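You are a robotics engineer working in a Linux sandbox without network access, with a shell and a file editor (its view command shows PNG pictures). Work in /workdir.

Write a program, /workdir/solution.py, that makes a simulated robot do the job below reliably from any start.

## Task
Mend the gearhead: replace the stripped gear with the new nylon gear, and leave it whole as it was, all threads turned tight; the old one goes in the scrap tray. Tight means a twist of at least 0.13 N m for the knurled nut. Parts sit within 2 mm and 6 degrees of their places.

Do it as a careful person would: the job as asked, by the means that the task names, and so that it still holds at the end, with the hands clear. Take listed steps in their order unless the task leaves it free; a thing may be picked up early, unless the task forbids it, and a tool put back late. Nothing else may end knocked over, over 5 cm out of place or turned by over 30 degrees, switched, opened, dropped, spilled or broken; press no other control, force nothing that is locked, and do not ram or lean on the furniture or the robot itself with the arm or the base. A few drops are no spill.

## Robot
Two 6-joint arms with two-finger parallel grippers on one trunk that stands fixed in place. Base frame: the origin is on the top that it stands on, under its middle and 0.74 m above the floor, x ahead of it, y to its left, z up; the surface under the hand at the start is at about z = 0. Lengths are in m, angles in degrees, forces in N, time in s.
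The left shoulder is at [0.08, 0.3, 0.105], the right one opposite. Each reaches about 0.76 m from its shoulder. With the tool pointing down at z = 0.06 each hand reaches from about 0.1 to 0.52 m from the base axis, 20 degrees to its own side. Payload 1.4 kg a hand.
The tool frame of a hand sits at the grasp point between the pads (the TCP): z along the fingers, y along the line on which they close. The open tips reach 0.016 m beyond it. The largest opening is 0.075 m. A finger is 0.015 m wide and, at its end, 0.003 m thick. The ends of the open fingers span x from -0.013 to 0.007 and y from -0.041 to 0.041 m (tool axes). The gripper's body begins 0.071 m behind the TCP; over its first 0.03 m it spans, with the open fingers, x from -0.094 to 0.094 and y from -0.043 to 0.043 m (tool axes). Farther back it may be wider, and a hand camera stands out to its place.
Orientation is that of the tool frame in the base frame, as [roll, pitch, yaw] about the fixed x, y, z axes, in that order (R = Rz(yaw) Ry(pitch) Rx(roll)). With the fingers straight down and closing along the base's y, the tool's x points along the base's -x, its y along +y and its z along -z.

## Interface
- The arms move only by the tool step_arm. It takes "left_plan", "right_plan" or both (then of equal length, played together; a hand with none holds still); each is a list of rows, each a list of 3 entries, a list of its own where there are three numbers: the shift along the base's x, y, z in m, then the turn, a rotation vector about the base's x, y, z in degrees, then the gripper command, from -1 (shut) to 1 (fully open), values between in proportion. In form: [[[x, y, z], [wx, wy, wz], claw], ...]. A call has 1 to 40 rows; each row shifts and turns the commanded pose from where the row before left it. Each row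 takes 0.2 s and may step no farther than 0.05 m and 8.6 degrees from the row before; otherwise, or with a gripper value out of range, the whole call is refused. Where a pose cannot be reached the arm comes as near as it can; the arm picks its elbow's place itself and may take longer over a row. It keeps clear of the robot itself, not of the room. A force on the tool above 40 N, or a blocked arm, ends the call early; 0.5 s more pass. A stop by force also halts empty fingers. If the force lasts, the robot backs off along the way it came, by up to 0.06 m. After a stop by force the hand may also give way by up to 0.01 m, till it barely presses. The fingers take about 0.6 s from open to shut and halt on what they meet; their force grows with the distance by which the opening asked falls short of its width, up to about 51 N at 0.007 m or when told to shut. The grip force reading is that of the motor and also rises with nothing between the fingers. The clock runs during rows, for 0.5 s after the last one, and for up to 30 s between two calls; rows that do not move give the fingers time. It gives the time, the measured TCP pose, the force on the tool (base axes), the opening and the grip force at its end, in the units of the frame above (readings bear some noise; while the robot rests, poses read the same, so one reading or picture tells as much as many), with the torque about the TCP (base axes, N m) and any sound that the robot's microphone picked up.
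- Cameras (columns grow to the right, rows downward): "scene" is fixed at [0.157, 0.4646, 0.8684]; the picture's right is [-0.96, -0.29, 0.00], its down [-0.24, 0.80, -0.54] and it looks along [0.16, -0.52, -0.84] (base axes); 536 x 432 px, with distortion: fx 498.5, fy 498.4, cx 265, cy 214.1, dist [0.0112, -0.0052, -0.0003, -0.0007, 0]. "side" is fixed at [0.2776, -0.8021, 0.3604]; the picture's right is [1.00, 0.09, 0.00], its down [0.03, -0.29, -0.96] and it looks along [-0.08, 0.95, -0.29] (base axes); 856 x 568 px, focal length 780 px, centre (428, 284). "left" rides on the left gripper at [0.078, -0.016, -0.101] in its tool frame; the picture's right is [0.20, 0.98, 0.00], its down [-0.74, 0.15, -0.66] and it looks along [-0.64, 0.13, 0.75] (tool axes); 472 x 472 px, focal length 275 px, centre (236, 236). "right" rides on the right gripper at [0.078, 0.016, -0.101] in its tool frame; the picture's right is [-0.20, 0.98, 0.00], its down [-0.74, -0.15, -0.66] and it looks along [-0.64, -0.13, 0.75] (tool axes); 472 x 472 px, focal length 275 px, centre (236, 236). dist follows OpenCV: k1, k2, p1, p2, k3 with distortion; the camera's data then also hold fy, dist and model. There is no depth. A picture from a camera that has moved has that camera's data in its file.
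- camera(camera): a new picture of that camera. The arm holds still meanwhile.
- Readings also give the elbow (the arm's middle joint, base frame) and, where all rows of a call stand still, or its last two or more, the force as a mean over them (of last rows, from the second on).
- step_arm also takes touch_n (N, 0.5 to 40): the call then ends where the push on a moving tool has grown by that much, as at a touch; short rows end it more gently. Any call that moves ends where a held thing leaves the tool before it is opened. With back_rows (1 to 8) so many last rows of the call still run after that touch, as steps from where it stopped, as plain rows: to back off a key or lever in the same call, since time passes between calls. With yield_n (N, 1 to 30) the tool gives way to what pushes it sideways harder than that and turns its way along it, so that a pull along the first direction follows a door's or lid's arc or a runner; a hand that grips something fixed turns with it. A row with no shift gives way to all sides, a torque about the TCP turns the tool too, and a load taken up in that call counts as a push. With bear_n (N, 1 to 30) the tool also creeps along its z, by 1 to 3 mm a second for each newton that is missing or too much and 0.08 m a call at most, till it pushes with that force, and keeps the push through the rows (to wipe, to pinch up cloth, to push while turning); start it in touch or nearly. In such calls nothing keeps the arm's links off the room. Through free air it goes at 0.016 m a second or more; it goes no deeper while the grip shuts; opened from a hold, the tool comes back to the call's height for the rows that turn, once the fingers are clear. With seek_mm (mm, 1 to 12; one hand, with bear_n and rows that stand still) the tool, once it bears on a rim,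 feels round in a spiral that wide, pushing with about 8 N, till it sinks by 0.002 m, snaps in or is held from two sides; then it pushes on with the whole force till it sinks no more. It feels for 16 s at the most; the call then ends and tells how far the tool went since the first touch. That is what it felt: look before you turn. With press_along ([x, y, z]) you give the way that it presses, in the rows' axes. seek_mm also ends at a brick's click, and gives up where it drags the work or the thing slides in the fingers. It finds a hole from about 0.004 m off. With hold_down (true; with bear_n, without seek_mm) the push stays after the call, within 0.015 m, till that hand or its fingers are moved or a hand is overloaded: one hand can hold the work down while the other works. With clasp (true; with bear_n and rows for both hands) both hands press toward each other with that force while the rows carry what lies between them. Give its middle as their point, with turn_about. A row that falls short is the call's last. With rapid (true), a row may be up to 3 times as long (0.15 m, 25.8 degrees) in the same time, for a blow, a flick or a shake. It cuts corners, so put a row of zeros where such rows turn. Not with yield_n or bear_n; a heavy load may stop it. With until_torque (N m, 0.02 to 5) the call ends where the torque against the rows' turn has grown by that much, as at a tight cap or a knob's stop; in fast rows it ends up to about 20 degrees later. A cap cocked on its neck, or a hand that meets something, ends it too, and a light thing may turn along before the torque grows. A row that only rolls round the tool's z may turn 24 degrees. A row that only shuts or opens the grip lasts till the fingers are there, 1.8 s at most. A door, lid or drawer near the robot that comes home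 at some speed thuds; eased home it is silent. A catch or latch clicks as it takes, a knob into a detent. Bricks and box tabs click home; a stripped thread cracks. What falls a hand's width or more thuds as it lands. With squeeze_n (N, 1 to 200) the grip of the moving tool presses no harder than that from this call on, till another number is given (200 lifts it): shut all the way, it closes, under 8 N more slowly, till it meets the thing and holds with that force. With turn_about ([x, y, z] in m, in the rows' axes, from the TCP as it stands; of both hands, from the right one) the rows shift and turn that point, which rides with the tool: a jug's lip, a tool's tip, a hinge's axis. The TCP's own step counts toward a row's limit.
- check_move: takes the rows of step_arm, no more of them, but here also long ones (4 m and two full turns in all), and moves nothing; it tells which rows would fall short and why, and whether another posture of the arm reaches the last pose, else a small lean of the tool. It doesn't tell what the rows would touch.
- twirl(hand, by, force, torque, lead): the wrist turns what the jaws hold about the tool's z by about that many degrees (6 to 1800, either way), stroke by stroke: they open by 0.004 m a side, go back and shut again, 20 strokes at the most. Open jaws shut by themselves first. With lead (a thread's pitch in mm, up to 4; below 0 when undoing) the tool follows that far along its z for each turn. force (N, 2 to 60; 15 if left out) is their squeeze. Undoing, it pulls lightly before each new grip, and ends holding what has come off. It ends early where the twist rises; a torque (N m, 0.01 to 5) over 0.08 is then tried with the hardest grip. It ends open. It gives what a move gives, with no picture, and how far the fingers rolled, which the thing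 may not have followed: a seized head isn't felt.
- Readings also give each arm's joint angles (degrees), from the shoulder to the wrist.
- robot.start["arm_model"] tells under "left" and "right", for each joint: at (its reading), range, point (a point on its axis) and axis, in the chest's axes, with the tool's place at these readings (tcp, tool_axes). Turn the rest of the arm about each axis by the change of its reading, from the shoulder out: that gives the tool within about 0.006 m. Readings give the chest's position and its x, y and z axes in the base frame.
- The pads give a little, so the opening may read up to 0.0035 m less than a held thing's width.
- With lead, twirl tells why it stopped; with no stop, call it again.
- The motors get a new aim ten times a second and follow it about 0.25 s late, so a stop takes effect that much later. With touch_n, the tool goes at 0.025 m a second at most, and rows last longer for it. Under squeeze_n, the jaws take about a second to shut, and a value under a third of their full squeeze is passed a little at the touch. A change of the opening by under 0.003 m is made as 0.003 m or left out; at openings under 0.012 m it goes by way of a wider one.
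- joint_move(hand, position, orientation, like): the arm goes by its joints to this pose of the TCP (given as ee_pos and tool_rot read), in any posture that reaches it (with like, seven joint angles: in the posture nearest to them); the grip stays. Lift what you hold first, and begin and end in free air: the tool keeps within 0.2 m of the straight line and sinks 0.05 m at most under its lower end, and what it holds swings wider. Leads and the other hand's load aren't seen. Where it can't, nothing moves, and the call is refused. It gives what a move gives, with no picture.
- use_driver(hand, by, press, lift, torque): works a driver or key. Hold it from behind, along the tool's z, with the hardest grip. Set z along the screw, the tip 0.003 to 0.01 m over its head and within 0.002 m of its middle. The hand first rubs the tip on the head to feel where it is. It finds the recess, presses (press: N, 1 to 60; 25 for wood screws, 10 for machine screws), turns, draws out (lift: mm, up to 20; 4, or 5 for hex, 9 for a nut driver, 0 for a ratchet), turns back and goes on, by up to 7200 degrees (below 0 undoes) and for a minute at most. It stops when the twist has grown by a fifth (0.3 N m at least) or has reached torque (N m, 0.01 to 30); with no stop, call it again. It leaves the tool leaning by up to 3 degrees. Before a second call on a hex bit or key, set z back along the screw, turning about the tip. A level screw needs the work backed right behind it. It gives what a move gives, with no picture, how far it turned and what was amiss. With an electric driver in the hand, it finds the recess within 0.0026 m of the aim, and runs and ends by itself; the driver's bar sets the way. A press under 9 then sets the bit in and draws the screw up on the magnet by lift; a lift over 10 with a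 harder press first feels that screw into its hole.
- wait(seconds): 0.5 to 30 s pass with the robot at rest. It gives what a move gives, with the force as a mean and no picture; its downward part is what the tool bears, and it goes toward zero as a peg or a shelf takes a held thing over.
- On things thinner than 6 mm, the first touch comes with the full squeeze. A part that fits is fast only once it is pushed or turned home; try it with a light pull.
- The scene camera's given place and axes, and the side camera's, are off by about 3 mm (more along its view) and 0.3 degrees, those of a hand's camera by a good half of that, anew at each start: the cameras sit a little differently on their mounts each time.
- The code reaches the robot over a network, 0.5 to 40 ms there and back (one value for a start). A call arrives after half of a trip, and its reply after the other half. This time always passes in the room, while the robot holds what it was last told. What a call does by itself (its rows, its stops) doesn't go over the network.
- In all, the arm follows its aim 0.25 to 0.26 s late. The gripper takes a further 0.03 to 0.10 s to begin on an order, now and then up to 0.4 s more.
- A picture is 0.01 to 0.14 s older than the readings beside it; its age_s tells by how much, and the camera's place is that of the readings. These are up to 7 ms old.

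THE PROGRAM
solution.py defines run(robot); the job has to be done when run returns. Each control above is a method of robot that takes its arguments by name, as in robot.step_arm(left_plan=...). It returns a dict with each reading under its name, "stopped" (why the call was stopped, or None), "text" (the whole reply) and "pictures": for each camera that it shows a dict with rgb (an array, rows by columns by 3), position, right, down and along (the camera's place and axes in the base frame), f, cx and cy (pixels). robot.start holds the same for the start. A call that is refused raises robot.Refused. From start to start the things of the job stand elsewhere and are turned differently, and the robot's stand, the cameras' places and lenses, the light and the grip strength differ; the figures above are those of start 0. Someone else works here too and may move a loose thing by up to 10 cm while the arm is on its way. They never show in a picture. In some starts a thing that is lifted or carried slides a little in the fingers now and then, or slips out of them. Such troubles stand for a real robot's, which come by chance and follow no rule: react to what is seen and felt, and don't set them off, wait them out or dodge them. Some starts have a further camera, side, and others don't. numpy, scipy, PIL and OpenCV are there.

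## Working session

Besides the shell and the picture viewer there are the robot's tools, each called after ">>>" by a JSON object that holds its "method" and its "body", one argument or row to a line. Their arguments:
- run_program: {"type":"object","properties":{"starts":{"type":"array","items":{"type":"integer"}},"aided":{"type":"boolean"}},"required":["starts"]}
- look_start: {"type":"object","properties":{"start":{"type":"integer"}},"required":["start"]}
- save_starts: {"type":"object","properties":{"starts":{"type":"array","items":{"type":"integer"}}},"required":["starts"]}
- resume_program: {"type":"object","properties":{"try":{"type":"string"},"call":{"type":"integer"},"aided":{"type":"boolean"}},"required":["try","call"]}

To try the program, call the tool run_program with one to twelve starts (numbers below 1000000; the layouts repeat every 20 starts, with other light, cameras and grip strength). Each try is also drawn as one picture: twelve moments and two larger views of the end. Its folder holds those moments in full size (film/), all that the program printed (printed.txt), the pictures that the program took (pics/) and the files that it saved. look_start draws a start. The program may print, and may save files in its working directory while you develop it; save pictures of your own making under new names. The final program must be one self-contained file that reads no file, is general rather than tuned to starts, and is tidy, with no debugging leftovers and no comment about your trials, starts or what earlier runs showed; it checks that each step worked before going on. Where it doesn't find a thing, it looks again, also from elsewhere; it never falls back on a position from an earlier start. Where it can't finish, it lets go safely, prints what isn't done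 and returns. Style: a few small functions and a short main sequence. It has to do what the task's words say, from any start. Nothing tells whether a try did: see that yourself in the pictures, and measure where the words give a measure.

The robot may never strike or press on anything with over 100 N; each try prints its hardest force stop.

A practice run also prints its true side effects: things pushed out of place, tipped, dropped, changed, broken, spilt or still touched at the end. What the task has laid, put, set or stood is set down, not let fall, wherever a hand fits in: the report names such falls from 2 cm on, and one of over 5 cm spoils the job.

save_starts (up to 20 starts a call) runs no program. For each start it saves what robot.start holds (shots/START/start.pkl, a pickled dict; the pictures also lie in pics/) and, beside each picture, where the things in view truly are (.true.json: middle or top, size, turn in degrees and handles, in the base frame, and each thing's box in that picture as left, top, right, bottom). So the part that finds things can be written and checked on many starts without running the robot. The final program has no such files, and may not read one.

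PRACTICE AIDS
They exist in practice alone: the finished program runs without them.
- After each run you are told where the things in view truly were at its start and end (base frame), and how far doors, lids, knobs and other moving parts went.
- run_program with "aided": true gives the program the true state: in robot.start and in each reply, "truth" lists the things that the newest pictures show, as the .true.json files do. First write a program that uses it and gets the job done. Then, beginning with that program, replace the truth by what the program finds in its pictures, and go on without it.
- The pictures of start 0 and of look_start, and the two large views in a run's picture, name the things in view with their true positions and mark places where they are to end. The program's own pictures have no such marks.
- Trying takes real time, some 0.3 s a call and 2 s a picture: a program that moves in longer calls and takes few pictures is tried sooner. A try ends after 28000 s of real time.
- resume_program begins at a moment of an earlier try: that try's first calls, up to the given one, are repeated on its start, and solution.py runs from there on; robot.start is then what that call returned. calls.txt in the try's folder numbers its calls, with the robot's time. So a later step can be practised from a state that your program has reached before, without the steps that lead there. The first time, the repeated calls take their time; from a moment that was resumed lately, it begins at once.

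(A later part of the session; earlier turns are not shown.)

```bash
cd /workdir; cat dev/c2_arm.py dev/c3_model.py dev/c7_main.py
```

```text
# ---------------------------------------------------------------- the arms

OPEN = 75 * MM
SLACK = 10 * MM
TIP = 16 * MM
TRAVEL = 0.125
AHEAD = 0.23
FINGER = np.array([(6.31, 16.92, -34.01), (6.14, 7.54, -11.16), (6.09, 2.64, 16.28),
                   (5.18, 0.12, 16.40), (-6.34, -0.07, 15.44), (-33.6, 0.97, -15.68)]) * MM
JOINTS = [0, 1, 3, 4, 5, 6]
SHOULDER, PITCH, ROLL = 1, 3, 5
FOLDED = -20 * DEG
PLAY = np.array([0.125, 0, 0, 0.09, 0.08, 0.06]) * DEG
DRIFT = np.array([0.08, 0.06, 0.06, 0.12, 0.12, 0.2]) * DEG
CREEP = np.repeat([0.02, 0.06], 3)
UP = np.eye(6)[2]
STILL = "still"


class Chain:
    """The arm's geometry as its motors read it."""

    def __init__(self, start, side):
        model, chest = start["arm_model"][side], np.array(start["chest position"])
        self.zero = np.array(model["at"])[JOINTS] * DEG
        self.limits = np.array(model["range"])[JOINTS] * DEG
        self.points = np.array(model["point"])[JOINTS] + chest
        self.axes = np.array(model["axis"])[JOINTS]
        self.tool = pose(model["tcp"] + chest, Rotation.from_matrix(np.transpose(model["tool_axes"])).as_matrix())

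    def forward(self, angles):
        """The tool's pose and its derivatives by the joints."""
        T, axes, points = np.eye(4), [], []
        for axis, point, angle in zip(self.axes, self.points, angles - self.zero):
            axes.append(T[:3, :3] @ axis)
            points.append(apply(T, point))
            R = turn(axis * angle)
            T = T @ pose(point - R @ point, R)
        T = T @ self.tool
        return T, np.vstack([np.cross(axes, T[:3, 3] - points).T, np.transpose(axes)])

    def solve(self, T):
        """Joint angles for a tool pose that points about down; None if it is too far off."""
        bearing = np.arctan2(*(T[:3, 3] - self.points[0])[1::-1])
        angles = np.array([0, 15, 105, 60, 90, 0]) * DEG
        angles[[0, ROLL]] = [bearing, wrap(heading(T) - bearing)] * np.sign(self.axes[[0, ROLL], 2])
        for _ in range(40):
            now, J = self.forward(angles)
            miss = gap(T, now)
            if np.abs(miss).max() < 2e-6:
                return angles
            step = np.linalg.solve(J.T @ J + 1e-6 * np.eye(6), J.T @ miss)
            angles = angles + step * min(1, 0.4 / np.abs(step).max())
        return None


class Arm:
    """One arm. It learns from its camera how far its true pose lies from its readings."""

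    def __init__(self, robot, side):
        self.robot, self.side, self.reply = robot, side, robot.start
        self.chain = Chain(robot.start, side)
        self.foot = self.chain.points[0]
        self.base = ring(self.foot, 0.062, 0.16)[:, 0]
        self.aim, self.jaws, self.load, self.stops = self.reading(), OPEN, None, []
        self.angles = self.motors()
        # Errors of the six joints, of the arm's foot (shift, turn) and of the tool's place.
        self.error = np.zeros(15)
        self.spread = np.diag(np.repeat([0.015, 0.035, 0.014, 0.01, 0.0005], 3) ** 2)
        self.looked_at, self.fixes = self.angles, 0
        self.mount = inverse(self.aim) @ View(robot.start["pictures"][side]).pose

    def read(self, name):
        return self.reply[f"{self.side}_{name}"]

    def reading(self):
        return pose(self.read("ee_pos"), Rotation.from_euler("xyz", self.read("tool_rot"), True).as_matrix())

    def motors(self):
        exact = self.chain.solve(self.reading())
        return np.array(self.read("joint angles"))[JOINTS] * DEG if exact is None else exact

    def within_play(self, angles):
        motors = self.motors()
        return np.clip(angles, motors - PLAY, motors + PLAY)

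    def model(self, angles, error):
        T = self.chain.forward(angles + error[:6])[0] @ pose(error[12:])
        return nudge(pose(self.foot), error[6:12]) @ pose(-self.foot) @ T

    def pose(self):
        """Where the tool truly is."""
        return self.model(self.angles, self.error)

    def lag(self):
        """The step from the tool to where it is told to be."""
        return gap(self.aim, self.chain.forward(self.angles)[0])

    def miss(self, T):
        """The step from the tool to a true pose."""
        return gap(self.aim_for(T), self.chain.forward(self.angles)[0])

    def bearing(self, place):
        return np.arctan2(place[1] - self.foot[1], place[0] - self.foot[0])

    def roll(self, T):
        return wrap(heading(T) - self.bearing(T[:3, 3]))

    def facing(self, place, roll=0.0):
        return down(place, self.bearing(place) + roll)

    def angles_for(self, T):
        """The joint readings that put the tool truly at T, and how far the hand must lean out or the arm fold back."""
        foot = nudge(pose(self.foot), self.error[6:12]) @ pose(-self.foot)
        axis, lean = turn([0, 0, self.bearing(T[:3, 3])]) @ [0, -1, 0], 0.0
        low, high = (self.chain.limits + [DEG, -DEG]).T
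        for _ in range(12):
            angles = self.chain.solve(inverse(foot) @ nudge(T, np.r_[0, 0, 0, axis * lean]) @ pose(-self.error[12:]))
            if angles is not None:
                angles = angles - self.error[:6]
                if angles[PITCH] < high[PITCH]:
                    lean += max(0, FOLDED - angles[SHOULDER])
                    return angles.clip(low, high), lean if (low < angles).all() and (angles < high).all() else np.inf
            lean += 8 * DEG if angles is None else 0.5 * (angles[PITCH] - high[PITCH]) + 0.2 * DEG
        return None, np.inf

    def lean(self, *poses):
        return max(self.angles_for(T)[1] for T in poses)

    def stops_near(self, T):
        """How often the hand was stopped at about this place and heading."""
        return sum(norm(gap(T, stop)[:2]) < 0.04 and abs(wrap(heading(T) - heading(stop))) < 40 * DEG
                   for stop in self.stops)

    def aim_for(self, T):
        angles = self.angles_for(T)[0]
        if angles is None:
            raise Trouble(f"the {self.side} hand cannot reach {T[:3, 3].round(3)}")
        return self.chain.forward(angles)[0]

    def plan(self, rows):
        """The robot's form of rows, each a step of the aim and an opening of the jaws."""
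        return {f"{self.side}_plan": [[step[:3].tolist(), (step[3:] / DEG).tolist(),
                                       float(np.clip(2 * jaws / OPEN - 1, -1, 1))] for step, jaws in rows]}

    def allows(self, *poses):
        """Whether the hand can go through true poses without the robot's own body being in its way."""
        poses = poses[::-(len(poses) // 40 + 1)][::-1]
        if any(self.angles_for(T)[0] is None for T in poses):
            return False
        aims = [self.aim, *map(self.aim_for, poses)]
        reply = self.robot.check_move(**self.plan([(gap(b, a), self.jaws) for a, b in zip(aims, aims[1:])]))
        return not any("fall short" in key for key in reply)

    def play(self, rows, **options):
        self.reply = self.robot.step_arm(**self.plan(rows), **options)
        self.angles = self.within_play(self.angles)
        for step, self.jaws in rows:
            self.aim = nudge(self.aim, step)
        stopped = self.reply["stopped"] or any("out of reach" in key for key in self.reply)
        if stopped:
            self.aim = self.reading()
        if self.load is not None and not self.holds(self.load.width):
            raise Mishap(f"the {self.load.name} has slipped from the fingers")
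        if stopped:
            self.balk()

    def balk(self):
        self.stops.append(self.pose())
        raise Mishap(f"the {self.side} hand was stopped on its way")

    def holds(self, width):
        return abs(self.read("opening") - width) < max(4 * MM, 0.13 * width)

    def move(self, *items, lead=np.zeros(6), pace=0.045, spin=8.3 * DEG, **options):
        """Goes through items: true poses, which the aim passes by lead, openings of the jaws and STILL."""
        rows, last, jaws = [], self.aim, self.jaws
        for item in items:
            if isinstance(item, np.ndarray):
                aim = nudge(self.aim_for(item), lead)
                whole, last = gap(aim, last), aim
                count = int(max(norm(whole[:3]) / pace, norm(whole[3:]) / spin)) + 1
                rows += [(whole / count, jaws)] * count
            else:
                jaws = jaws if item is STILL else item
                rows.append((np.zeros(6), jaws))
        for start in range(0, len(rows), 40):
            self.play(rows[start:start + 40], **options)

    def shift(self, step, rows=1):
        self.play([(np.asarray(step) / rows, self.jaws)] * rows)

    def settle(self, T, within=0.7 * MM, tries=4):
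        """Creeps onto T against the friction of the joints. Tells whether it was there already."""
        for count in range(tries):
            miss = self.miss(T)
            if norm(miss[:3] * [1, 1, 0.4]) < within and norm(miss[3:]) < 0.8 * DEG:
                return count == 0
            self.shift(0.75 * np.clip(miss, -CREEP, CREEP))
        return False

    def come_down(self, T):
        """Lowers the open fingers to T, and makes sure that they have not landed on something."""
        self.move(raised(T, 0.004), lead=self.lag(), pace=0.012)
        self.settle(T, MM, 3)
        note("take", self.miss(T)[:3] * 1000)
        if self.miss(T)[2] < -4 * MM:
            self.balk()

    def sink(self, T, pace, push=0.011):
        """Creeps straight down to T. Where it meets something that bears the push, it eases off and tells so."""
        lead = self.lag()
        while self.miss(T)[2] < -0.5 * MM:
            if self.lag()[2] < lead[2] - push:
                self.shift(0.7 * (lead - self.lag()))
                return False
            self.shift(0.6 * np.clip(self.miss(T), -CREEP / 8, CREEP / 8) * [1, 1, 0, 1, 1, 1] - pace * UP)
        return True

    def pull(self):
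        """Pulls lightly upward. Tells whether what is held came along; if not, eases off again."""
        height = self.pose()[2, 3]
        self.shift(0.014 * UP, 2)
        note("pull", (self.pose()[2, 3] - height) * 1000)
        if self.pose()[2, 3] > height + 0.0025:
            return True
        self.shift(-0.014 * UP)
        return False

    def upend(self, start, end):
        """Lets a long thing swing from a light grip at start, tips it past upright and lays it down toward end."""
        across, height = gap(end, start), 0.115 * UP
        pitch = np.r_[0, 0, 0, np.cross(UP[:3], across[:3]) / norm(across) * 50 * DEG]
        arc = [across * (np.sin(angle) - 0.26) / 0.74 + (0.1 * UP + pitch) * np.cos(angle)
               for angle in np.linspace(15, 90, 6) * DEG]
        way = [nudge(start, step) for step in (height, height + pitch, *arc)]
        try:
            self.move(0.0, STILL, *way, pace=0.012, squeeze_n=5)
        finally:
            self.move(OPEN, squeeze_n=200)
        self.move(raised(end, 0.04))

    def way(self, start, end, step=0.04, spin=7 * DEG):
        """Poses from start to end; the wrist rolls the way that its range allows."""
        rolls = [self.roll(start), self.roll(end)]
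        tilts = [gap(T, down(T[:3, 3], heading(T))) for T in (start, end)]
        shift, swing = end[:3, 3] - start[:3, 3], wrap(self.bearing(end[:3, 3]) - self.bearing(start[:3, 3]))
        count = int(max(norm(shift) / step, abs(rolls[1] - rolls[0] + swing) / spin)) + 1
        return [nudge(self.facing(start[:3, 3] + s * shift, rolls[0] + s * (rolls[1] - rolls[0])),
                      tilts[0] + s * (tilts[1] - tilts[0])) for s in np.arange(1, count + 1) / count]

    def ways(self, start, end, *pace):
        """The straight way from start to end, and one on which the wrist rolls only well ahead of the robot."""
        ahead = [self.facing([max(T[0, 3], AHEAD), *T[1:3, 3]], self.roll(T)) for T in (start, end)]
        legs = zip([start, *ahead], [*ahead, end])
        return self.way(start, end, *pace), [T for leg in legs for T in self.way(*leg, *pace)]

    def routes(self, T):
        """The way up to a safe height, and the ways from there to the pose above T."""
        here = self.pose()
        above = down([*here[:2, 3], max(TRAVEL, here[2, 3])], heading(here))
        pace = (0.05, 20 * DEG) if self.load is None else ()
        return self.way(here, above), self.ways(above, at_height(T, TRAVEL), *pace)

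    def reaches(self, T):
        """Whether the hand can travel to above T and come down there, with a little to spare toward the robot."""
        rise, ways = self.routes(T)
        return any(self.allows(*rise, *way, T, pose([-0.005, 0, 0]) @ T) for way in ways)

    def travel(self, T, jaws=STILL):
        """Rises, sets the jaws, and goes at a safe height to the pose above T."""
        rise, (straight, around) = self.routes(T)
        way = straight if self.allows(*rise, *straight) else around
        (self.swing if self.load is None else self.move)(*rise, jaws, *way)

    def swing(self, *items, **options):
        self.move(*items, pace=0.07, spin=25 * DEG, rapid=True, **options)

    def fingers(self, sign):
        return FINGER * [1, sign, 1] + [0, sign * self.read("opening") / 2, 0]

    def look(self):
        """A picture from the hand, with the gripper masked."""
        view = View(self.robot.camera(camera=self.side)["pictures"][self.side])
        for sign in (-1, 1):
            points = view.project(self.fingers(sign), self.mount)
            flanks = points[[-1, 0]] + 8 * (points[[-1, 0]] - points[[-2, 1]])
            outline = np.int32(np.vstack([points, flanks]))
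            cv2.fillPoly(view.blocked, [outline], 1)
            cv2.polylines(view.blocked, [outline], True, 1, 5)
        view.blocked[int(view.project(np.array([0, 0, -0.055]), self.mount)[1]):] = 1
        view.pose = self.pose() @ self.mount
        return view

    def find_mount(self):
        """Measures the camera's place on the hand from the open fingers."""
        view = View(self.robot.camera(camera=self.side)["pictures"][self.side])
        outline = np.concatenate([path(self.fingers(sign), 1.5 * MM) for sign in (-1, 1)])
        shift = view.best_shift(view.project(outline, self.mount), 12)
        guess = np.r_[-self.mount[:3, :2] @ (shift / view.focal) * 0.13, 0, 0, 0]
        fit = Fit(view, lambda x: view.project(outline, nudge(self.mount, x)), lambda x: True,
                  doubt(3, 0.12), (6, 4, 3, 2, 1.5, 1.5), guess)
        note("mount", view, fit)
        if fit.share > 0.7:
            self.mount = nudge(self.mount, fit.x)
        return fit.share > 0.7

    def locate(self, view, frame, shape):
        """Corrects the arm's errors from a picture of a known shape that stands at frame."""
        def camera(error):
            return self.model(self.angles, error) @ self.mount

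        travel = np.minimum(np.abs(self.angles - self.looked_at) / (10 * DEG), 1)
        drift = np.diag(np.r_[((0.3 + travel) * DRIFT) ** 2 + 0.6 * PLAY ** 2, np.zeros(9)])
        H = slopes(lambda d: gap(camera(self.error + d), view.pose), 15)
        spreads = [self.spread + drift, self.spread + 25 * drift]
        fits = [view.register(shape, frame, H @ spread @ H.T) for spread in spreads]
        jolted = int(fits[1].count > 1.15 * fits[0].count)
        spread, fit = spreads[jolted], fits[jolted]
        note("locate", view, fit, "JOLTED" * jolted, fits[1 - jolted].count)
        if fit.share < 0.55 or fit.count < 40:
            return False
        prior = H @ spread @ H.T
        gain = spread @ H.T @ np.linalg.inv(prior)
        error = self.error + gain @ fit.x
        for _ in range(3):
            error += gain @ gap(nudge(view.pose, fit.x), camera(error))
        # Most of a joint's correction is where it lies within its play.
        angles = self.within_play(self.angles + 0.7 * (error - self.error)[:6])
        error[:6] -= angles - self.angles
        self.error, self.spread = error, spread - gain @ (prior - fit.spread) @ gain.T
        self.angles = self.looked_at = angles
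        self.fixes += 1
        return True


# ---------------------------------------------------------------- the things
# The gearhead's frame lies on the bench under the middle of its cover, the output shaft toward -y.
# A part's frame lies in the middle of its underside.

AXIS = np.zeros(2)
STUDS = [np.array([x * 19.5, y * 59]) * MM for y in (-1, 1) for x in (-1, 1)]
SHAFT, MIDDLE, INPUT = np.array([[0, -29.8], [0, 0.6], [0, 29.6]]) * MM
BASE_TOP, COVER_TOP = 24 * MM, 53 * MM
HOUSING = [box(AXIS, 0.0445, 0.1047, 0, 0.006), box(AXIS, 0.029, 0.068, 0, BASE_TOP)]
PINS = [(stud, 0.061) for stud in STUDS] + [(SHAFT, 0.036), (MIDDLE, 0.048), (INPUT, 0.041)]
FITTINGS = [box((0, y), 0.0175, 0.012, 0.006, 0.022) for y in (-0.08, 0.08)]
FITTINGS += [drum(pin, 0.003, BASE_TOP, top) for pin, top in PINS]
PINION = 12
TRAY_FLOOR = 4 * MM
ANY_WAY = np.arange(0, 360, 15) * DEG


class Kind:
    """What a thing looks like and how it is held.

    It is made of convex bodies, the widest first, and lies still on the mat at the tilts in rests.
    rim is the border of its patch of colour, and turns are the yaws in which its edges look different.
    The fingers shut to width with the tool at hold from the thing's frame, heading toward one of grips.
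    It is free of its pins when it has risen by entry.
    """

    def __init__(self, bodies, edges, rim, colour, turns=(0,), width=0.0, hold=(0, 0, 0), grips=ANY_WAY,
                 entry=0.0, teeth=0, rests=(0,), dark=False):
        self.bodies, self.hull, self.rests = bodies, np.vstack(bodies), np.array(rests) * DEG
        self.shape, self.rim, self.colour, self.dark, self.turns = Shape(edges), rim, colour, dark, turns
        self.width, self.hold, self.grips, self.entry, self.teeth = width, hold, grips, entry, teeth
        reach = np.linalg.norm(rim[:, 0, :2], axis=1)
        self.round = np.ptp(reach) < MM
        self.margin = min(0.25 * reach.min(), 6 * MM)
        self.yaws = [0] if self.round else np.arange(0, 180, 5) * DEG

    def holds(self):
        """The thing's poses in the tool's frame, one for each grip."""
        return [inverse(spun(grip) @ down(self.hold, 0)) for grip in self.grips]


class Part:
    """A thing of the job: fitted at its seat, loose at its pose, or held at hold in a hand.

    While a tumbled part is held, rest is the frame in it that is to come level onto the mat.
    """

    def __init__(self, name, kind, seat=None, fitted=True):
        self.name, self.kind, self.seat, self.fitted = name, kind, seat, fitted
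        self.pose = seat if fitted else None
        self.hold = self.gripped = self.width = self.rest = None

    def has_slid(self):
        slide = gap(self.hold, self.gripped)
        return norm(slide[:3]) > 1.5 * MM or norm(slide[3:5]) > 3 * DEG

    def hull(self):
        return apply(self.pose, self.kind.hull)

    def bodies(self, T):
        return [apply(T, body) for body in self.kind.bodies]


def cover_edges(z):
    edges = [rectangle(-0.0121, 0.0121, -0.0081, 0.0422, z + 0.0002)]
    for s in (-1, 1):
        edges += [line((s * 0.029, -0.046, z), (s * 0.029, 0.046, z)),
                  line((-0.009, s * 0.068, z), (0.009, s * 0.068, z))]
    return edges


def nut_edges(centre, z):
    return [ring(centre, 0.0092, z + 0.013, 27), ring(centre, 0.003, z + 0.013, 10)]


def cluster(colour, height, dark=False):
    """A gear wheel with a pinion on top."""
    return Kind([drum(AXIS, 0.02, 0, 0.0057), drum(AXIS, 0.0095, 0.0057, height)],
                [teeth(26, 0.0057), teeth(PINION, height), ring(AXIS, 0.003, height, 10)],
                ring(AXIS, 0.0195, 0.006, 20), colour, np.arange(-90, 90, 2) * DEG, 0.0195, (0, 0, 0.023),
                np.arange(15, 360, 30) * DEG, 0.016, 26, (0, 180), dark)


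NEW_GEAR, OLD_GEAR, BRASS_GEAR = cluster("pale", 0.0148), cluster("other", 0.0148, True), cluster("other", 0.0128)
OUTPUT_GEAR = Kind([drum(AXIS, 0.0215, 0.0147, 0.0207), drum(AXIS, 0.0076, 0, 0.0147),
                    drum(AXIS, 0.0038, 0.0207, 0.052)],
                   [apply(spun(np.pi / 28), teeth(28, 0.0207)), ring(AXIS, 0.0038, 0.052, 10)],
                   ring(AXIS, 0.021, 0.021, 20), "other", np.arange(-6, 7, 2) * DEG, 0.0075, (0, 0, 0.042),
                   entry=0.0115, teeth=28, rests=(0, 45, 120), dark=True)
NUT = Kind([drum(AXIS, 0.0093, 0.003, 0.013), drum(AXIS, 0.0056, 0, 0.003)], nut_edges(AXIS, 0),
           ring(AXIS, 0.0092, 0.013), "other", width=0.0175, hold=(0, 0, 0.0215), entry=0.006, rests=(0, 90, 180))
COVER = Kind([box(AXIS, 0.029, 0.068, 0, 0.029)],
             cover_edges(0.029) + [ring(stud, 0.0035, 0.029, 10) for stud in STUDS],
             rectangle(-0.029, 0.029, -0.068, 0.068, 0.029, 0.012), "blue",
             np.add.outer([0, 180], np.arange(-4, 5, 2)).ravel() * DEG, 0.057, (-0.018, 0, 0.028),
             np.array([90, -90]) * DEG, 0.035)
TRAY = Kind([box(AXIS, 0.065, 0.05, 0, 0.035)], [rectangle(-0.065, 0.065, -0.05, 0.05, 0.035)],
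            rectangle(-0.065, 0.065, -0.05, 0.05, 0.035, 0.012), "red")


def gearhead_shape(eye, nuts, covered, geared):
    """The gearhead's edges with these nuts on, with or without its cover and its output gear."""
    edges = [rectangle(-0.0445, 0.0445, -0.1047, 0.1047, 0.0053)]
    blocks = [block(AXIS, 0.0282, 0.067, 0, (COVER_TOP if covered else BASE_TOP) - 0.0005),
              block(AXIS, 0.016, 0.091, 0, 0.017)]
    for s in (-1, 1):
        edges.append(path([(-0.0174, s * 0.07, 0.0177), (-0.0174, s * 0.0916, 0.0177),
                           (0.0174, s * 0.0916, 0.0177), (0.0174, s * 0.07, 0.0177)]))
    if covered:
        edges += cover_edges(COVER_TOP)
    else:
        edges += [post(stud, 0.003, 0.027, 0.056, eye) for stud in STUDS]
        edges += [line((s * 0.0287, -0.058, BASE_TOP), (s * 0.0287, 0.058, BASE_TOP), 4 * MM) for s in (-1, 1)]
        edges += [line((-0.02, s * 0.0675, BASE_TOP), (0.02, s * 0.0675, BASE_TOP)) for s in (-1, 1)]
        edges += [ring(MIDDLE, 0.0023, 0.0473, 10), ring(INPUT, 0.0023, 0.0404, 10)]
        blocks += [block(INPUT, 0.019, 0.019, 0, 0.03), block(MIDDLE, 0.019, 0.019, 0, 0.037)]
    if geared:
        edges.append(ring(SHAFT, 0.0038, 0.0765, 10))
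        blocks += [block(SHAFT, 0.004, 0.004, 0, 0.076), block(SHAFT, 0.02, 0.02, 0, 0.045)]
    else:
        edges.append(ring(SHAFT, 0.005, 0.0244))
    for stud in nuts:
        edges += nut_edges(stud, COVER_TOP)
        blocks.append(block(stud, 0.009, 0.009, 0, 0.065))
    return Shape(edges, blocks)


def find_gearhead(view, tilt=0.01):
    """How well the gearhead shows in a picture whose camera may be off by tilt degrees, and its frame."""
    score, cover = view.search(COVER, np.array([0.3, 0, BASE_TOP]), 0.3)
    if score < 0.3:
        return 0, None
    guesses = np.array([at_height(cover, 0) @ level((x * MM, y * MM, 0), flip)
                        for flip in (0, np.pi) for x in (-3, 3) for y in range(-30, 31, 6)])
    fit = view.measure(gearhead_shape(None, STUDS, True, True), guesses, doubt([10, 10, 2 * tilt], [tilt, tilt, 5]),
                       len(guesses), (4, 3, 2, 1.5, 1.5))
    note("gearhead", view, fit, score)
    return fit.share * (fit.count > 80), level(fit.pose[:3, 3] * [1, 1, 0], heading(fit.pose))


def run(robot):
    job, todo = Job(robot), []
    try:
        job.survey()
        todo += [(job.take_off, part) for part in (*job.nuts, job.cover, job.output, job.old_gear)]
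        todo += [(job.put_on, part) for part in (job.new_gear, job.output, job.cover, *job.nuts)]
        while todo:
            job.do(*todo[0])
            del todo[0]
    except (Trouble, robot.Refused) as trouble:
        note("TROUBLE", str(trouble))
        undone = ", ".join(f"{step.__name__.replace('_', ' ')} the {part.name}" for step, part in todo)
        print(f"Stopped: {trouble}. Not done: {undone or 'the whole job'}.")
    for arm in job.arms:
        job.withdraw(arm)
```

```bash
cd /workdir; sed -n 1,340p dev/c6_job.py
```

```text
# ---------------------------------------------------------------- the job

TRUNK = [ring(AXIS, radius, top)[:, 0] for radius, top in ((0.052, 0.05), (0.035, 0.1), (0.018, 0.2))]
CLEAR = 18 * MM
OFFSETS = [(0.9, 0), (0.9, 0), (0.9, 0), (0, 1), (0, -1), (1.8, 0), (1.8, 0), (1.8, 0)]
TRIES = [level((0, 0, 0))] * 2 + [level(apply(spun(k * 2.4), [radius * MM, 0, 0]), turned * DEG)
                                  for k, (radius, turned) in enumerate(OFFSETS)]


class Job:
    def __init__(self, robot):
        self.robot, self.bench, self.frame = robot, Bench(), None
        self.arms = [Arm(robot, side) for side in ("right", "left")]
        self.resting, self.active = set(), self.arms[0]
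        self.body = TRUNK + [arm.base for arm in self.arms]

    # ------------------------------------------------------------ looking

    def rest(self, arm):
        if arm not in self.resting:
            arm.travel(arm.facing(arm.foot + [0.2, 0.1 * arm.foot[1], 0]))
            self.resting.add(arm)

    def make_way(self, arm):
        for other in self.arms:
            if other is not arm:
                self.rest(other)
        return arm

    def use(self, arm):
        self.active = self.make_way(arm)
        self.resting.discard(arm)
        return arm

    def overviews(self):
        for arm in self.arms:
            self.rest(arm)
        for name in ("scene", "side"):
            if name in self.robot.start["pictures"]:
                yield View(self.robot.camera(camera=name)["pictures"][name])

    def lay_out(self):
        def seat(centre, z):
            return self.frame @ pose([*centre, z])

        self.nuts = [Part("nut", NUT, seat(stud, COVER_TOP)) for stud in STUDS]
        self.cover = Part("cover", COVER, seat(AXIS, BASE_TOP))
        self.output = Part("output gear", OUTPUT_GEAR, seat(SHAFT, 0.0245))
        self.old_gear = Part("stripped gear", OLD_GEAR, seat(MIDDLE, 0.0315))
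        self.new_gear = Part("new gear", NEW_GEAR, seat(MIDDLE, 0.0315), False)
        self.brass = Part("brass gear", BRASS_GEAR, seat(INPUT, 0.0245))
        self.tray = Part("scrap tray", TRAY, None, False)
        self.parts = [*self.nuts, self.cover, self.output, self.old_gear, self.new_gear, self.brass, self.tray]

    def survey(self):
        """Finds the gearhead, the new gear and the scrap tray."""
        views = [View(self.robot.start["pictures"]["scene"]), *self.overviews()]
        for arm in self.arms:
            if not any(arm.find_mount() or arm.shift(0.02 * UP) for _ in range(3)):
                raise Trouble(f"the {arm.side} hand's camera does not show its fingers")
        self.find_frame(views)
        self.lay_out()
        for view in views:
            self.bench.see(view)
        for arm in self.arms[::-1]:
            views += self.take_bearings(arm)
        for part in self.new_gear, self.tray:
            score, found = max((self.search(view, part, self.frame, 0.5) for view in views), key=first)
            note("survey", (part.name, score, found[:3, 3] * 1000 if score else 0))
            part.pose = found if score > self.likely(part) else next(self.hunt(part))
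        self.bench.bare |= self.bench.patch(self.new_gear.hull())

    def stand(self, arm, roll=0.0):
        """Takes a hand to where it has the gearhead in sight."""
        reach = (self.frame[:3, 3] - arm.foot) * [1, 1, 0]
        self.use(arm).travel(arm.facing(arm.foot + reach * min(1, 0.41 / norm(reach)), roll))

    def find_frame(self, views):
        """Finds the gearhead, with the hands if need be, and makes sure from close by which way round it stands."""
        share, frame = max(map(find_gearhead, views), key=first)
        for arm in self.arms:
            if share < 0.55:
                self.use(arm).travel(arm.facing([0.22, 0.2 * arm.foot[1], 0]))
                share, frame = find_gearhead(arm.look(), 3)
        if share < 0.55:
            raise Trouble("the gearhead is not in sight")
        self.frame, arm = frame, self.arms[1]
        self.stand(arm)
        view, shape = arm.look(), gearhead_shape(None, STUDS, True, True)
        self.frame = max(frame, frame @ spun(np.pi), key=lambda T: view.register(shape, T, doubt(15, 2.5)).count)
        note("flip", ([view.register(shape, T, doubt(15, 2.5)).count for T in (frame, frame @ spun(np.pi))],))

    def take_bearings(self, arm):
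        """Learns a hand's errors from pictures of the gearhead, and gives these pictures."""
        views = []
        for roll in np.array([0, 80, -80, -40, 40, 0]) * DEG:
            self.stand(arm, roll)
            if self.sight(arm):
                views.append(self.view)
            if len(views) == 3:
                return views
        raise Trouble(f"the {arm.side} hand cannot make out the gearhead")

    def hulls(self, skip=None):
        """The things on the bench whose places are known; the gearhead's pale housing comes first."""
        parts = [part.bodies(part.pose) for part in self.parts if part.pose is not None and part is not skip]
        return sum(parts, [apply(self.frame, body) for body in HOUSING + FITTINGS])

    def heights(self, part, berth=0.0):
        """How high things stand round a part. Of the robot only the feet count; it keeps clear of the rest itself."""
        feet = [np.minimum(hull, [1, 1, 0.05]) for hull in self.body]
        return self.bench.heights(self.hulls(part) + feet, [] if part.pose is None else [part.hull()], berth)

    def search(self, view, part, near, reach):
        return view.without(self.hulls(part)).search(part.kind, near[:3, 3] * [1, 1, 0], reach)

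    def likely(self, part):
        """The score from which a patch is worth a closer look. A part that has been handled may have tumbled."""
        return 0.35 if part is self.tray else 0.68 if part.pose is None else 0.45

    def sight(self, arm):
        """Looks with a hand, and measures what it holds and where it is. Tells whether the gearhead showed."""
        view = arm.look()
        if arm.load is not None:
            self.check_hold(arm, view)
            view = view.without([apply(view.pose @ inverse(arm.mount) @ arm.load.hold, arm.load.kind.hull)])
        nuts = [stud for stud, nut in zip(STUDS, self.nuts) if nut.fitted]
        eye = apply(inverse(self.frame), view.pose[:3, 3])
        located = arm.locate(view, self.frame, gearhead_shape(eye, nuts, self.cover.fitted, self.output.fitted))
        view.pose, self.view = arm.pose() @ arm.mount, view
        self.taken = self.bench.see(view) if arm.fixes else np.zeros_like(self.bench.bare)
        note("at", apply(inverse(self.frame), arm.pose()[:3, 3]) * 1000)
        return located

    def check_hold(self, arm, view):
        """Measures how the held part sits in the fingers."""
        part, view = arm.load, view.without([])
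        if part.rest is not None:
            return
        view.pose = arm.mount
        turns = [yaw for yaw in part.kind.turns if abs(yaw) < 9 * DEG]
        spread = doubt([2, 0.5, 0.5], [0.7, 1.5, 2 * (len(turns) > 1) + 0.01])
        near = variants(part.hold, (steps(0.002, 0.6 * MM), [0], [0]), turns)
        fit = view.measure(part.kind.shape, near, spread)
        note("hold", view, fit, fit.pose[:3, 3] * 1000, fit.pose[:2, 2] / DEG)
        if fit.share < 0.48:
            shifts = steps(0.01, MM), [0], steps(0.008, 4 * MM) + 0.004
            wide = [variants(nudge(part.hold, [0, 0, 0, 0, tilt, 0]), shifts, turns)
                    for tilt in steps(21 * DEG, 7 * DEG)]
            slid = view.measure(part.kind.shape, np.concatenate(wide), spread + doubt([0, 0, 2], [0, 3, 0]), 10)
            note("slid", view, slid, slid.pose[:3, 3] * 1000, slid.pose[:2, 2] / DEG)
            fit = slid if slid.count > 1.25 * fit.count else fit
        if fit.share > 0.48 and fit.count > 11:
            part.hold = fit.pose

    def measure(self, part, near, reach):
        """Looks for the edges of a part that stands about at near in the newest picture."""
        kind, grid = part.kind, steps(reach, 0.7 * MM if part.kind.round else 1.5 * MM)
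        fit = self.view.measure(kind.shape, variants(near, (grid, grid, [0]), kind.turns),
                                doubt([2, 2, 0.7], [0.3, 0.3, 2 * (len(kind.turns) > 1) + 0.01]))
        note(part.name, self.view, fit, fit.pose[:3, 3] * 1000, heading(fit.pose) / DEG)
        least = 0.5 if part is self.old_gear else 0.6 if kind.teeth else 0.72
        if fit.share > least and fit.count > 0.35 * len(kind.shape.pairs):
            return level(fit.pose[:3, 3], heading(fit.pose))
        return None

    def spot(self, part):
        """Looks for a loose part in the newest picture, near where it was. Tells whether it showed."""
        for reach in 0.015, 0.13:
            score, found = self.search(self.view, part, part.pose, reach)
            note("search", (part.name, reach, score))
            if score > 0.55 and part is not self.tray:
                found = self.measure(part, found @ spun(heading(part.pose) * part.kind.round), 0.003)
            if score > 0.55 and found is not None:
                part.pose = found
                return True
        return False

    def has_room(self, arm, part, T):
        """Whether a hand has room at a safe height above T, and can get to T from where it is."""
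        above = at_height(T, TRAVEL)
        return (self.bench.room(self.heights(part), arm, above, OPEN) > 0.01 and arm.lean(above) < 20 * DEG
                and self.make_way(arm).reaches(T))

    def look_from(self, arm, T):
        self.use(arm).travel(T, OPEN)
        self.sight(arm)
        return self.view

    def lookouts(self, part, near):
        """Pictures from the fixed cameras, and then from the hands wherever they have room."""
        for view in self.overviews():
            yield view.without([hand_points(arm.pose(), OPEN, arm.bearing(arm.pose()[:3, 3])) for arm in self.arms])
        stands = [(arm, arm.facing(apply(level(arm.foot * [1, 1, 0], bearing), [radius, 0, TRAVEL]), roll))
                  for arm in self.arms for bearing in np.array([-70, -35, 0, 35]) * DEG * np.sign(arm.foot[1])
                  for radius, roll in ((0.35, 0), (0.25, 1.2), (0.25, -1.2))]
        for arm, stand in sorted(stands, key=lambda pair: norm((pair[1] - near)[:2, 3])):
            if self.has_room(arm, part, stand):
                yield self.look_from(arm, stand)

    def hunt(self, part):
        """Gives the likely poses of a lost part, from more and more pictures."""
        known, likely, tried = part.pose is not None, self.likely(part), []
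        near, far = (part.pose, 0.3) if known else (self.frame, 0.5)
        for view in self.lookouts(part, near):
            view = view.without(self.body)
            if known and part.kind.round:
                view = self.bench.confine(view.without(self.hulls(part)))
            for reach in 0.13, far, far:
                score, found = self.search(view, part, near, reach)
                note("hunt", (part.name, reach, score, found[:3, 3] * 1000 if score else 0))
                if score > likely:
                    view = view.without([apply(found, part.kind.hull)])
                    if sum(norm(gap(found, T)[:2]) < 0.03 for T in tried) < 2:
                        tried.append(found)
                        yield found
        raise Trouble(f"the {part.name} is not to be found")

    def evidence(self, view, part):
        """For each pixel, how much it speaks for a part's being there (1) or against it (-1)."""
        hulls, other = self.hulls(part), view.mask("other")
        value = other * (2 - self.bench.confine(view.without(hulls)).blocked) - 1
        if part is self.cover:
            value = np.maximum(2 * view.mask("blue"), 0.7 * other) - 1
        elif part.kind.dark:
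            housing, rest = (view.without(some).blocked for some in (hulls[:len(HOUSING)], hulls[len(HOUSING):]))
            value = np.where(housing, np.minimum(2 * view.mask("dark") - 1, 1 - rest), value)
        return value * (1 - view.blocked)

    def inspect(self, arm, part):
        """Looks at a part from all sides, and gives its pose however it lies, or None."""
        place, views = at_height(part.pose, TRAVEL)[:3, 3], []
        inward = (arm.foot - place) * [1, 1, 0] / norm((arm.foot - place)[:2])
        for roll in sorted(steps(101 * DEG, 50 * DEG), reverse=bool(arm.roll(arm.pose()) > 0)):
            stands = (arm.facing(place + back * inward, roll) for back in (0, 0.04, -0.04, 0.08, 0.12))
            stand = next((T for T in stands if self.has_room(arm, part, T)), None)
            if stand is not None:
                views.append(self.look_from(arm, stand))
        if len(views) < 2:
            return None
        pictures = [(view, self.evidence(view, part)) for view in views]
        score, found = Silhouettes(part.kind, pictures, self.bench, self.hulls(part), place).find()
        note("LIES", views, None, part, found, score)
        return found if score > 0.1 else None

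    # ------------------------------------------------------------ carrying

    def suits(self, arm, part, hold):
        """Whether this hand's wrist can bring a part that it holds this way to its seat."""
        return part.kind.round or abs(arm.roll(part.seat @ inverse(hold))) < SPAN

    def grasps(self, arm, part, T, holds=None, heights=None):
        """The tool poses for a part that stands on the bench at T, each after its cost; the best come first."""
        heights, found = self.heights(part) if heights is None else heights, []
        for hold in holds or part.kind.holds():
            tool = T @ inverse(hold)
            tight = max(0, 0.01 - self.bench.room(heights, arm, tool, part.kind.width + SLACK + 4 * MM))
            cost = tight / (2 * MM) + 0.2 * abs(arm.roll(tool)) + 4 * arm.stops_near(tool)
            cost += 3 * (holds is None and not self.suits(arm, part, hold)) + arm.lean(raised(tool, 0.02)) / (2 * DEG)
            if cost < np.inf and tight < 0.06:
                found.append((cost, tool))
        return sorted(found, key=first)

    def grasp(self, *how):
        """The best of the grasps, or an endless cost."""
        return min(self.grasps(*how), key=first, default=(np.inf, None))

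    def choose(self, part, *hands):
        """Which of these hands is to take a loose part, and in which tool pose; the first one is preferred."""
        options = [(cost + 1.5 * rank, hand, tool) for rank, hand in enumerate(hands)
                   for cost, tool in self.grasps(hand, part, part.pose)]
        return next(((hand, tool) for _, hand, tool in sorted(options, key=first)
                     if self.has_room(hand, part, tool)), (None, None))

    def take(self, arm, part, tool, width, rest=None):
        """Comes down round a part and shuts the fingers."""
        arm.come_down(tool)
        arm.move(0.0, STILL)
        if not arm.holds(width):
            raise Mishap(f"the {part.name} is not in the fingers")
        hold = inverse(arm.pose()) @ part.pose
        hold[1, 3] -= (hold if rest is None else hold @ rest)[1, 3]
        if not part.fitted:
            self.bench.bare |= self.bench.patch(part.hull())
        self.have(arm, part, hold, rest)

    def have(self, arm, part, hold, rest=None):
        """Notes how a part sits in the fingers that have just shut on it."""
        arm.load, part.pose, part.fitted = part, None, False
        part.hold, part.rest, part.width = hold, rest, arm.read("opening")
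        self.check_hold(arm, arm.look())
        part.gripped = part.hold

    def draw_up(self, arm):
        """Raises the held part slowly till it is free of any pins."""
        arm.move(*arm.way(arm.pose(), raised(arm.pose(), arm.load.kind.entry + 0.01), 0.005), lead=arm.lag())

    def carry(self, arm, tool):
        """Takes the held part to above a tool pose, no higher than it has to be, so that it cannot fall far."""
        part, here = arm.load, arm.pose()
        heights = np.maximum(cv2.dilate(self.heights(part), np.ones((5, 5))), 0.015)
        for way in arm.ways(here, at_height(tool, here[2, 3]), 0.025):
            way = [here, *way]
            needs = [T[2, 3] + CLEAR - self.bench.room(heights, arm, T, part.width, part.bodies(T @ part.hold))
                     for T in way]
            needs = [min(max(needs[:k + 2]), max(needs[max(k - 1, 0):]), TRAVEL + 0.02) for k in range(len(way))]
            note("carry", (np.array(needs) * 1000,))
            way = list(map(at_height, way, needs))
            if arm.allows(*way):
                break
        arm.move(*way, pace=0.035)

    def release(self, arm, height=0.0):
        """Opens the fingers; the part stays where it stands."""
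        part, arm.load = arm.load, None
        T = arm.pose() @ part.hold
        part.pose = at_height(level(T[:3, 3], heading(T)), height)
        arm.move(min(OPEN, part.width + SLACK), raised(arm.pose(), 0.03), lead=arm.lag(), pace=0.015)

    def set_down(self, arm, tool, height=0.0):
        """Lowers the held part till it stands, and lets go."""
        arm.move(raised(tool, 0.008), lead=arm.lag(), pace=0.025)
        arm.sink(raised(tool, -0.012), 3 * MM, 0.006)
        note("set down", (arm.pose()[2, 3] - tool[2, 3]) * 1000)
        self.release(arm, height)

    def turned_holds(self, part):
        hold = part.hold if part.rest is None else part.hold @ part.rest
        return [hold @ spun(yaw) for yaw in (ANY_WAY if part.kind.round else (0, np.pi))]

    def free_spot(self, arm, taker):
        """A place on bare mat for the held part: on this hand's side, or where the taker's can have it, too."""
        part, hands = arm.load, {arm, taker or arm}
        near = self.frame[:3, 3] + [-0.05, 0.4 * sum(hand.foot[1] for hand in hands), 0]
        for margin, inner, outer, berth in (0.026, 0.22, 0.39, 0.1), (0.02, 0.18, 0.41, 0.1), (0.014, 0.16, 0.44, 0):
            heights = np.maximum(self.heights(part, berth), self.bench.stack(self.body))
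            for spot in self.bench.spots(heights, part.kind, heading(self.frame), near, margin):
                if all(inner < norm((spot[:3, 3] - hand.foot)[:2]) < outer for hand in hands):
```

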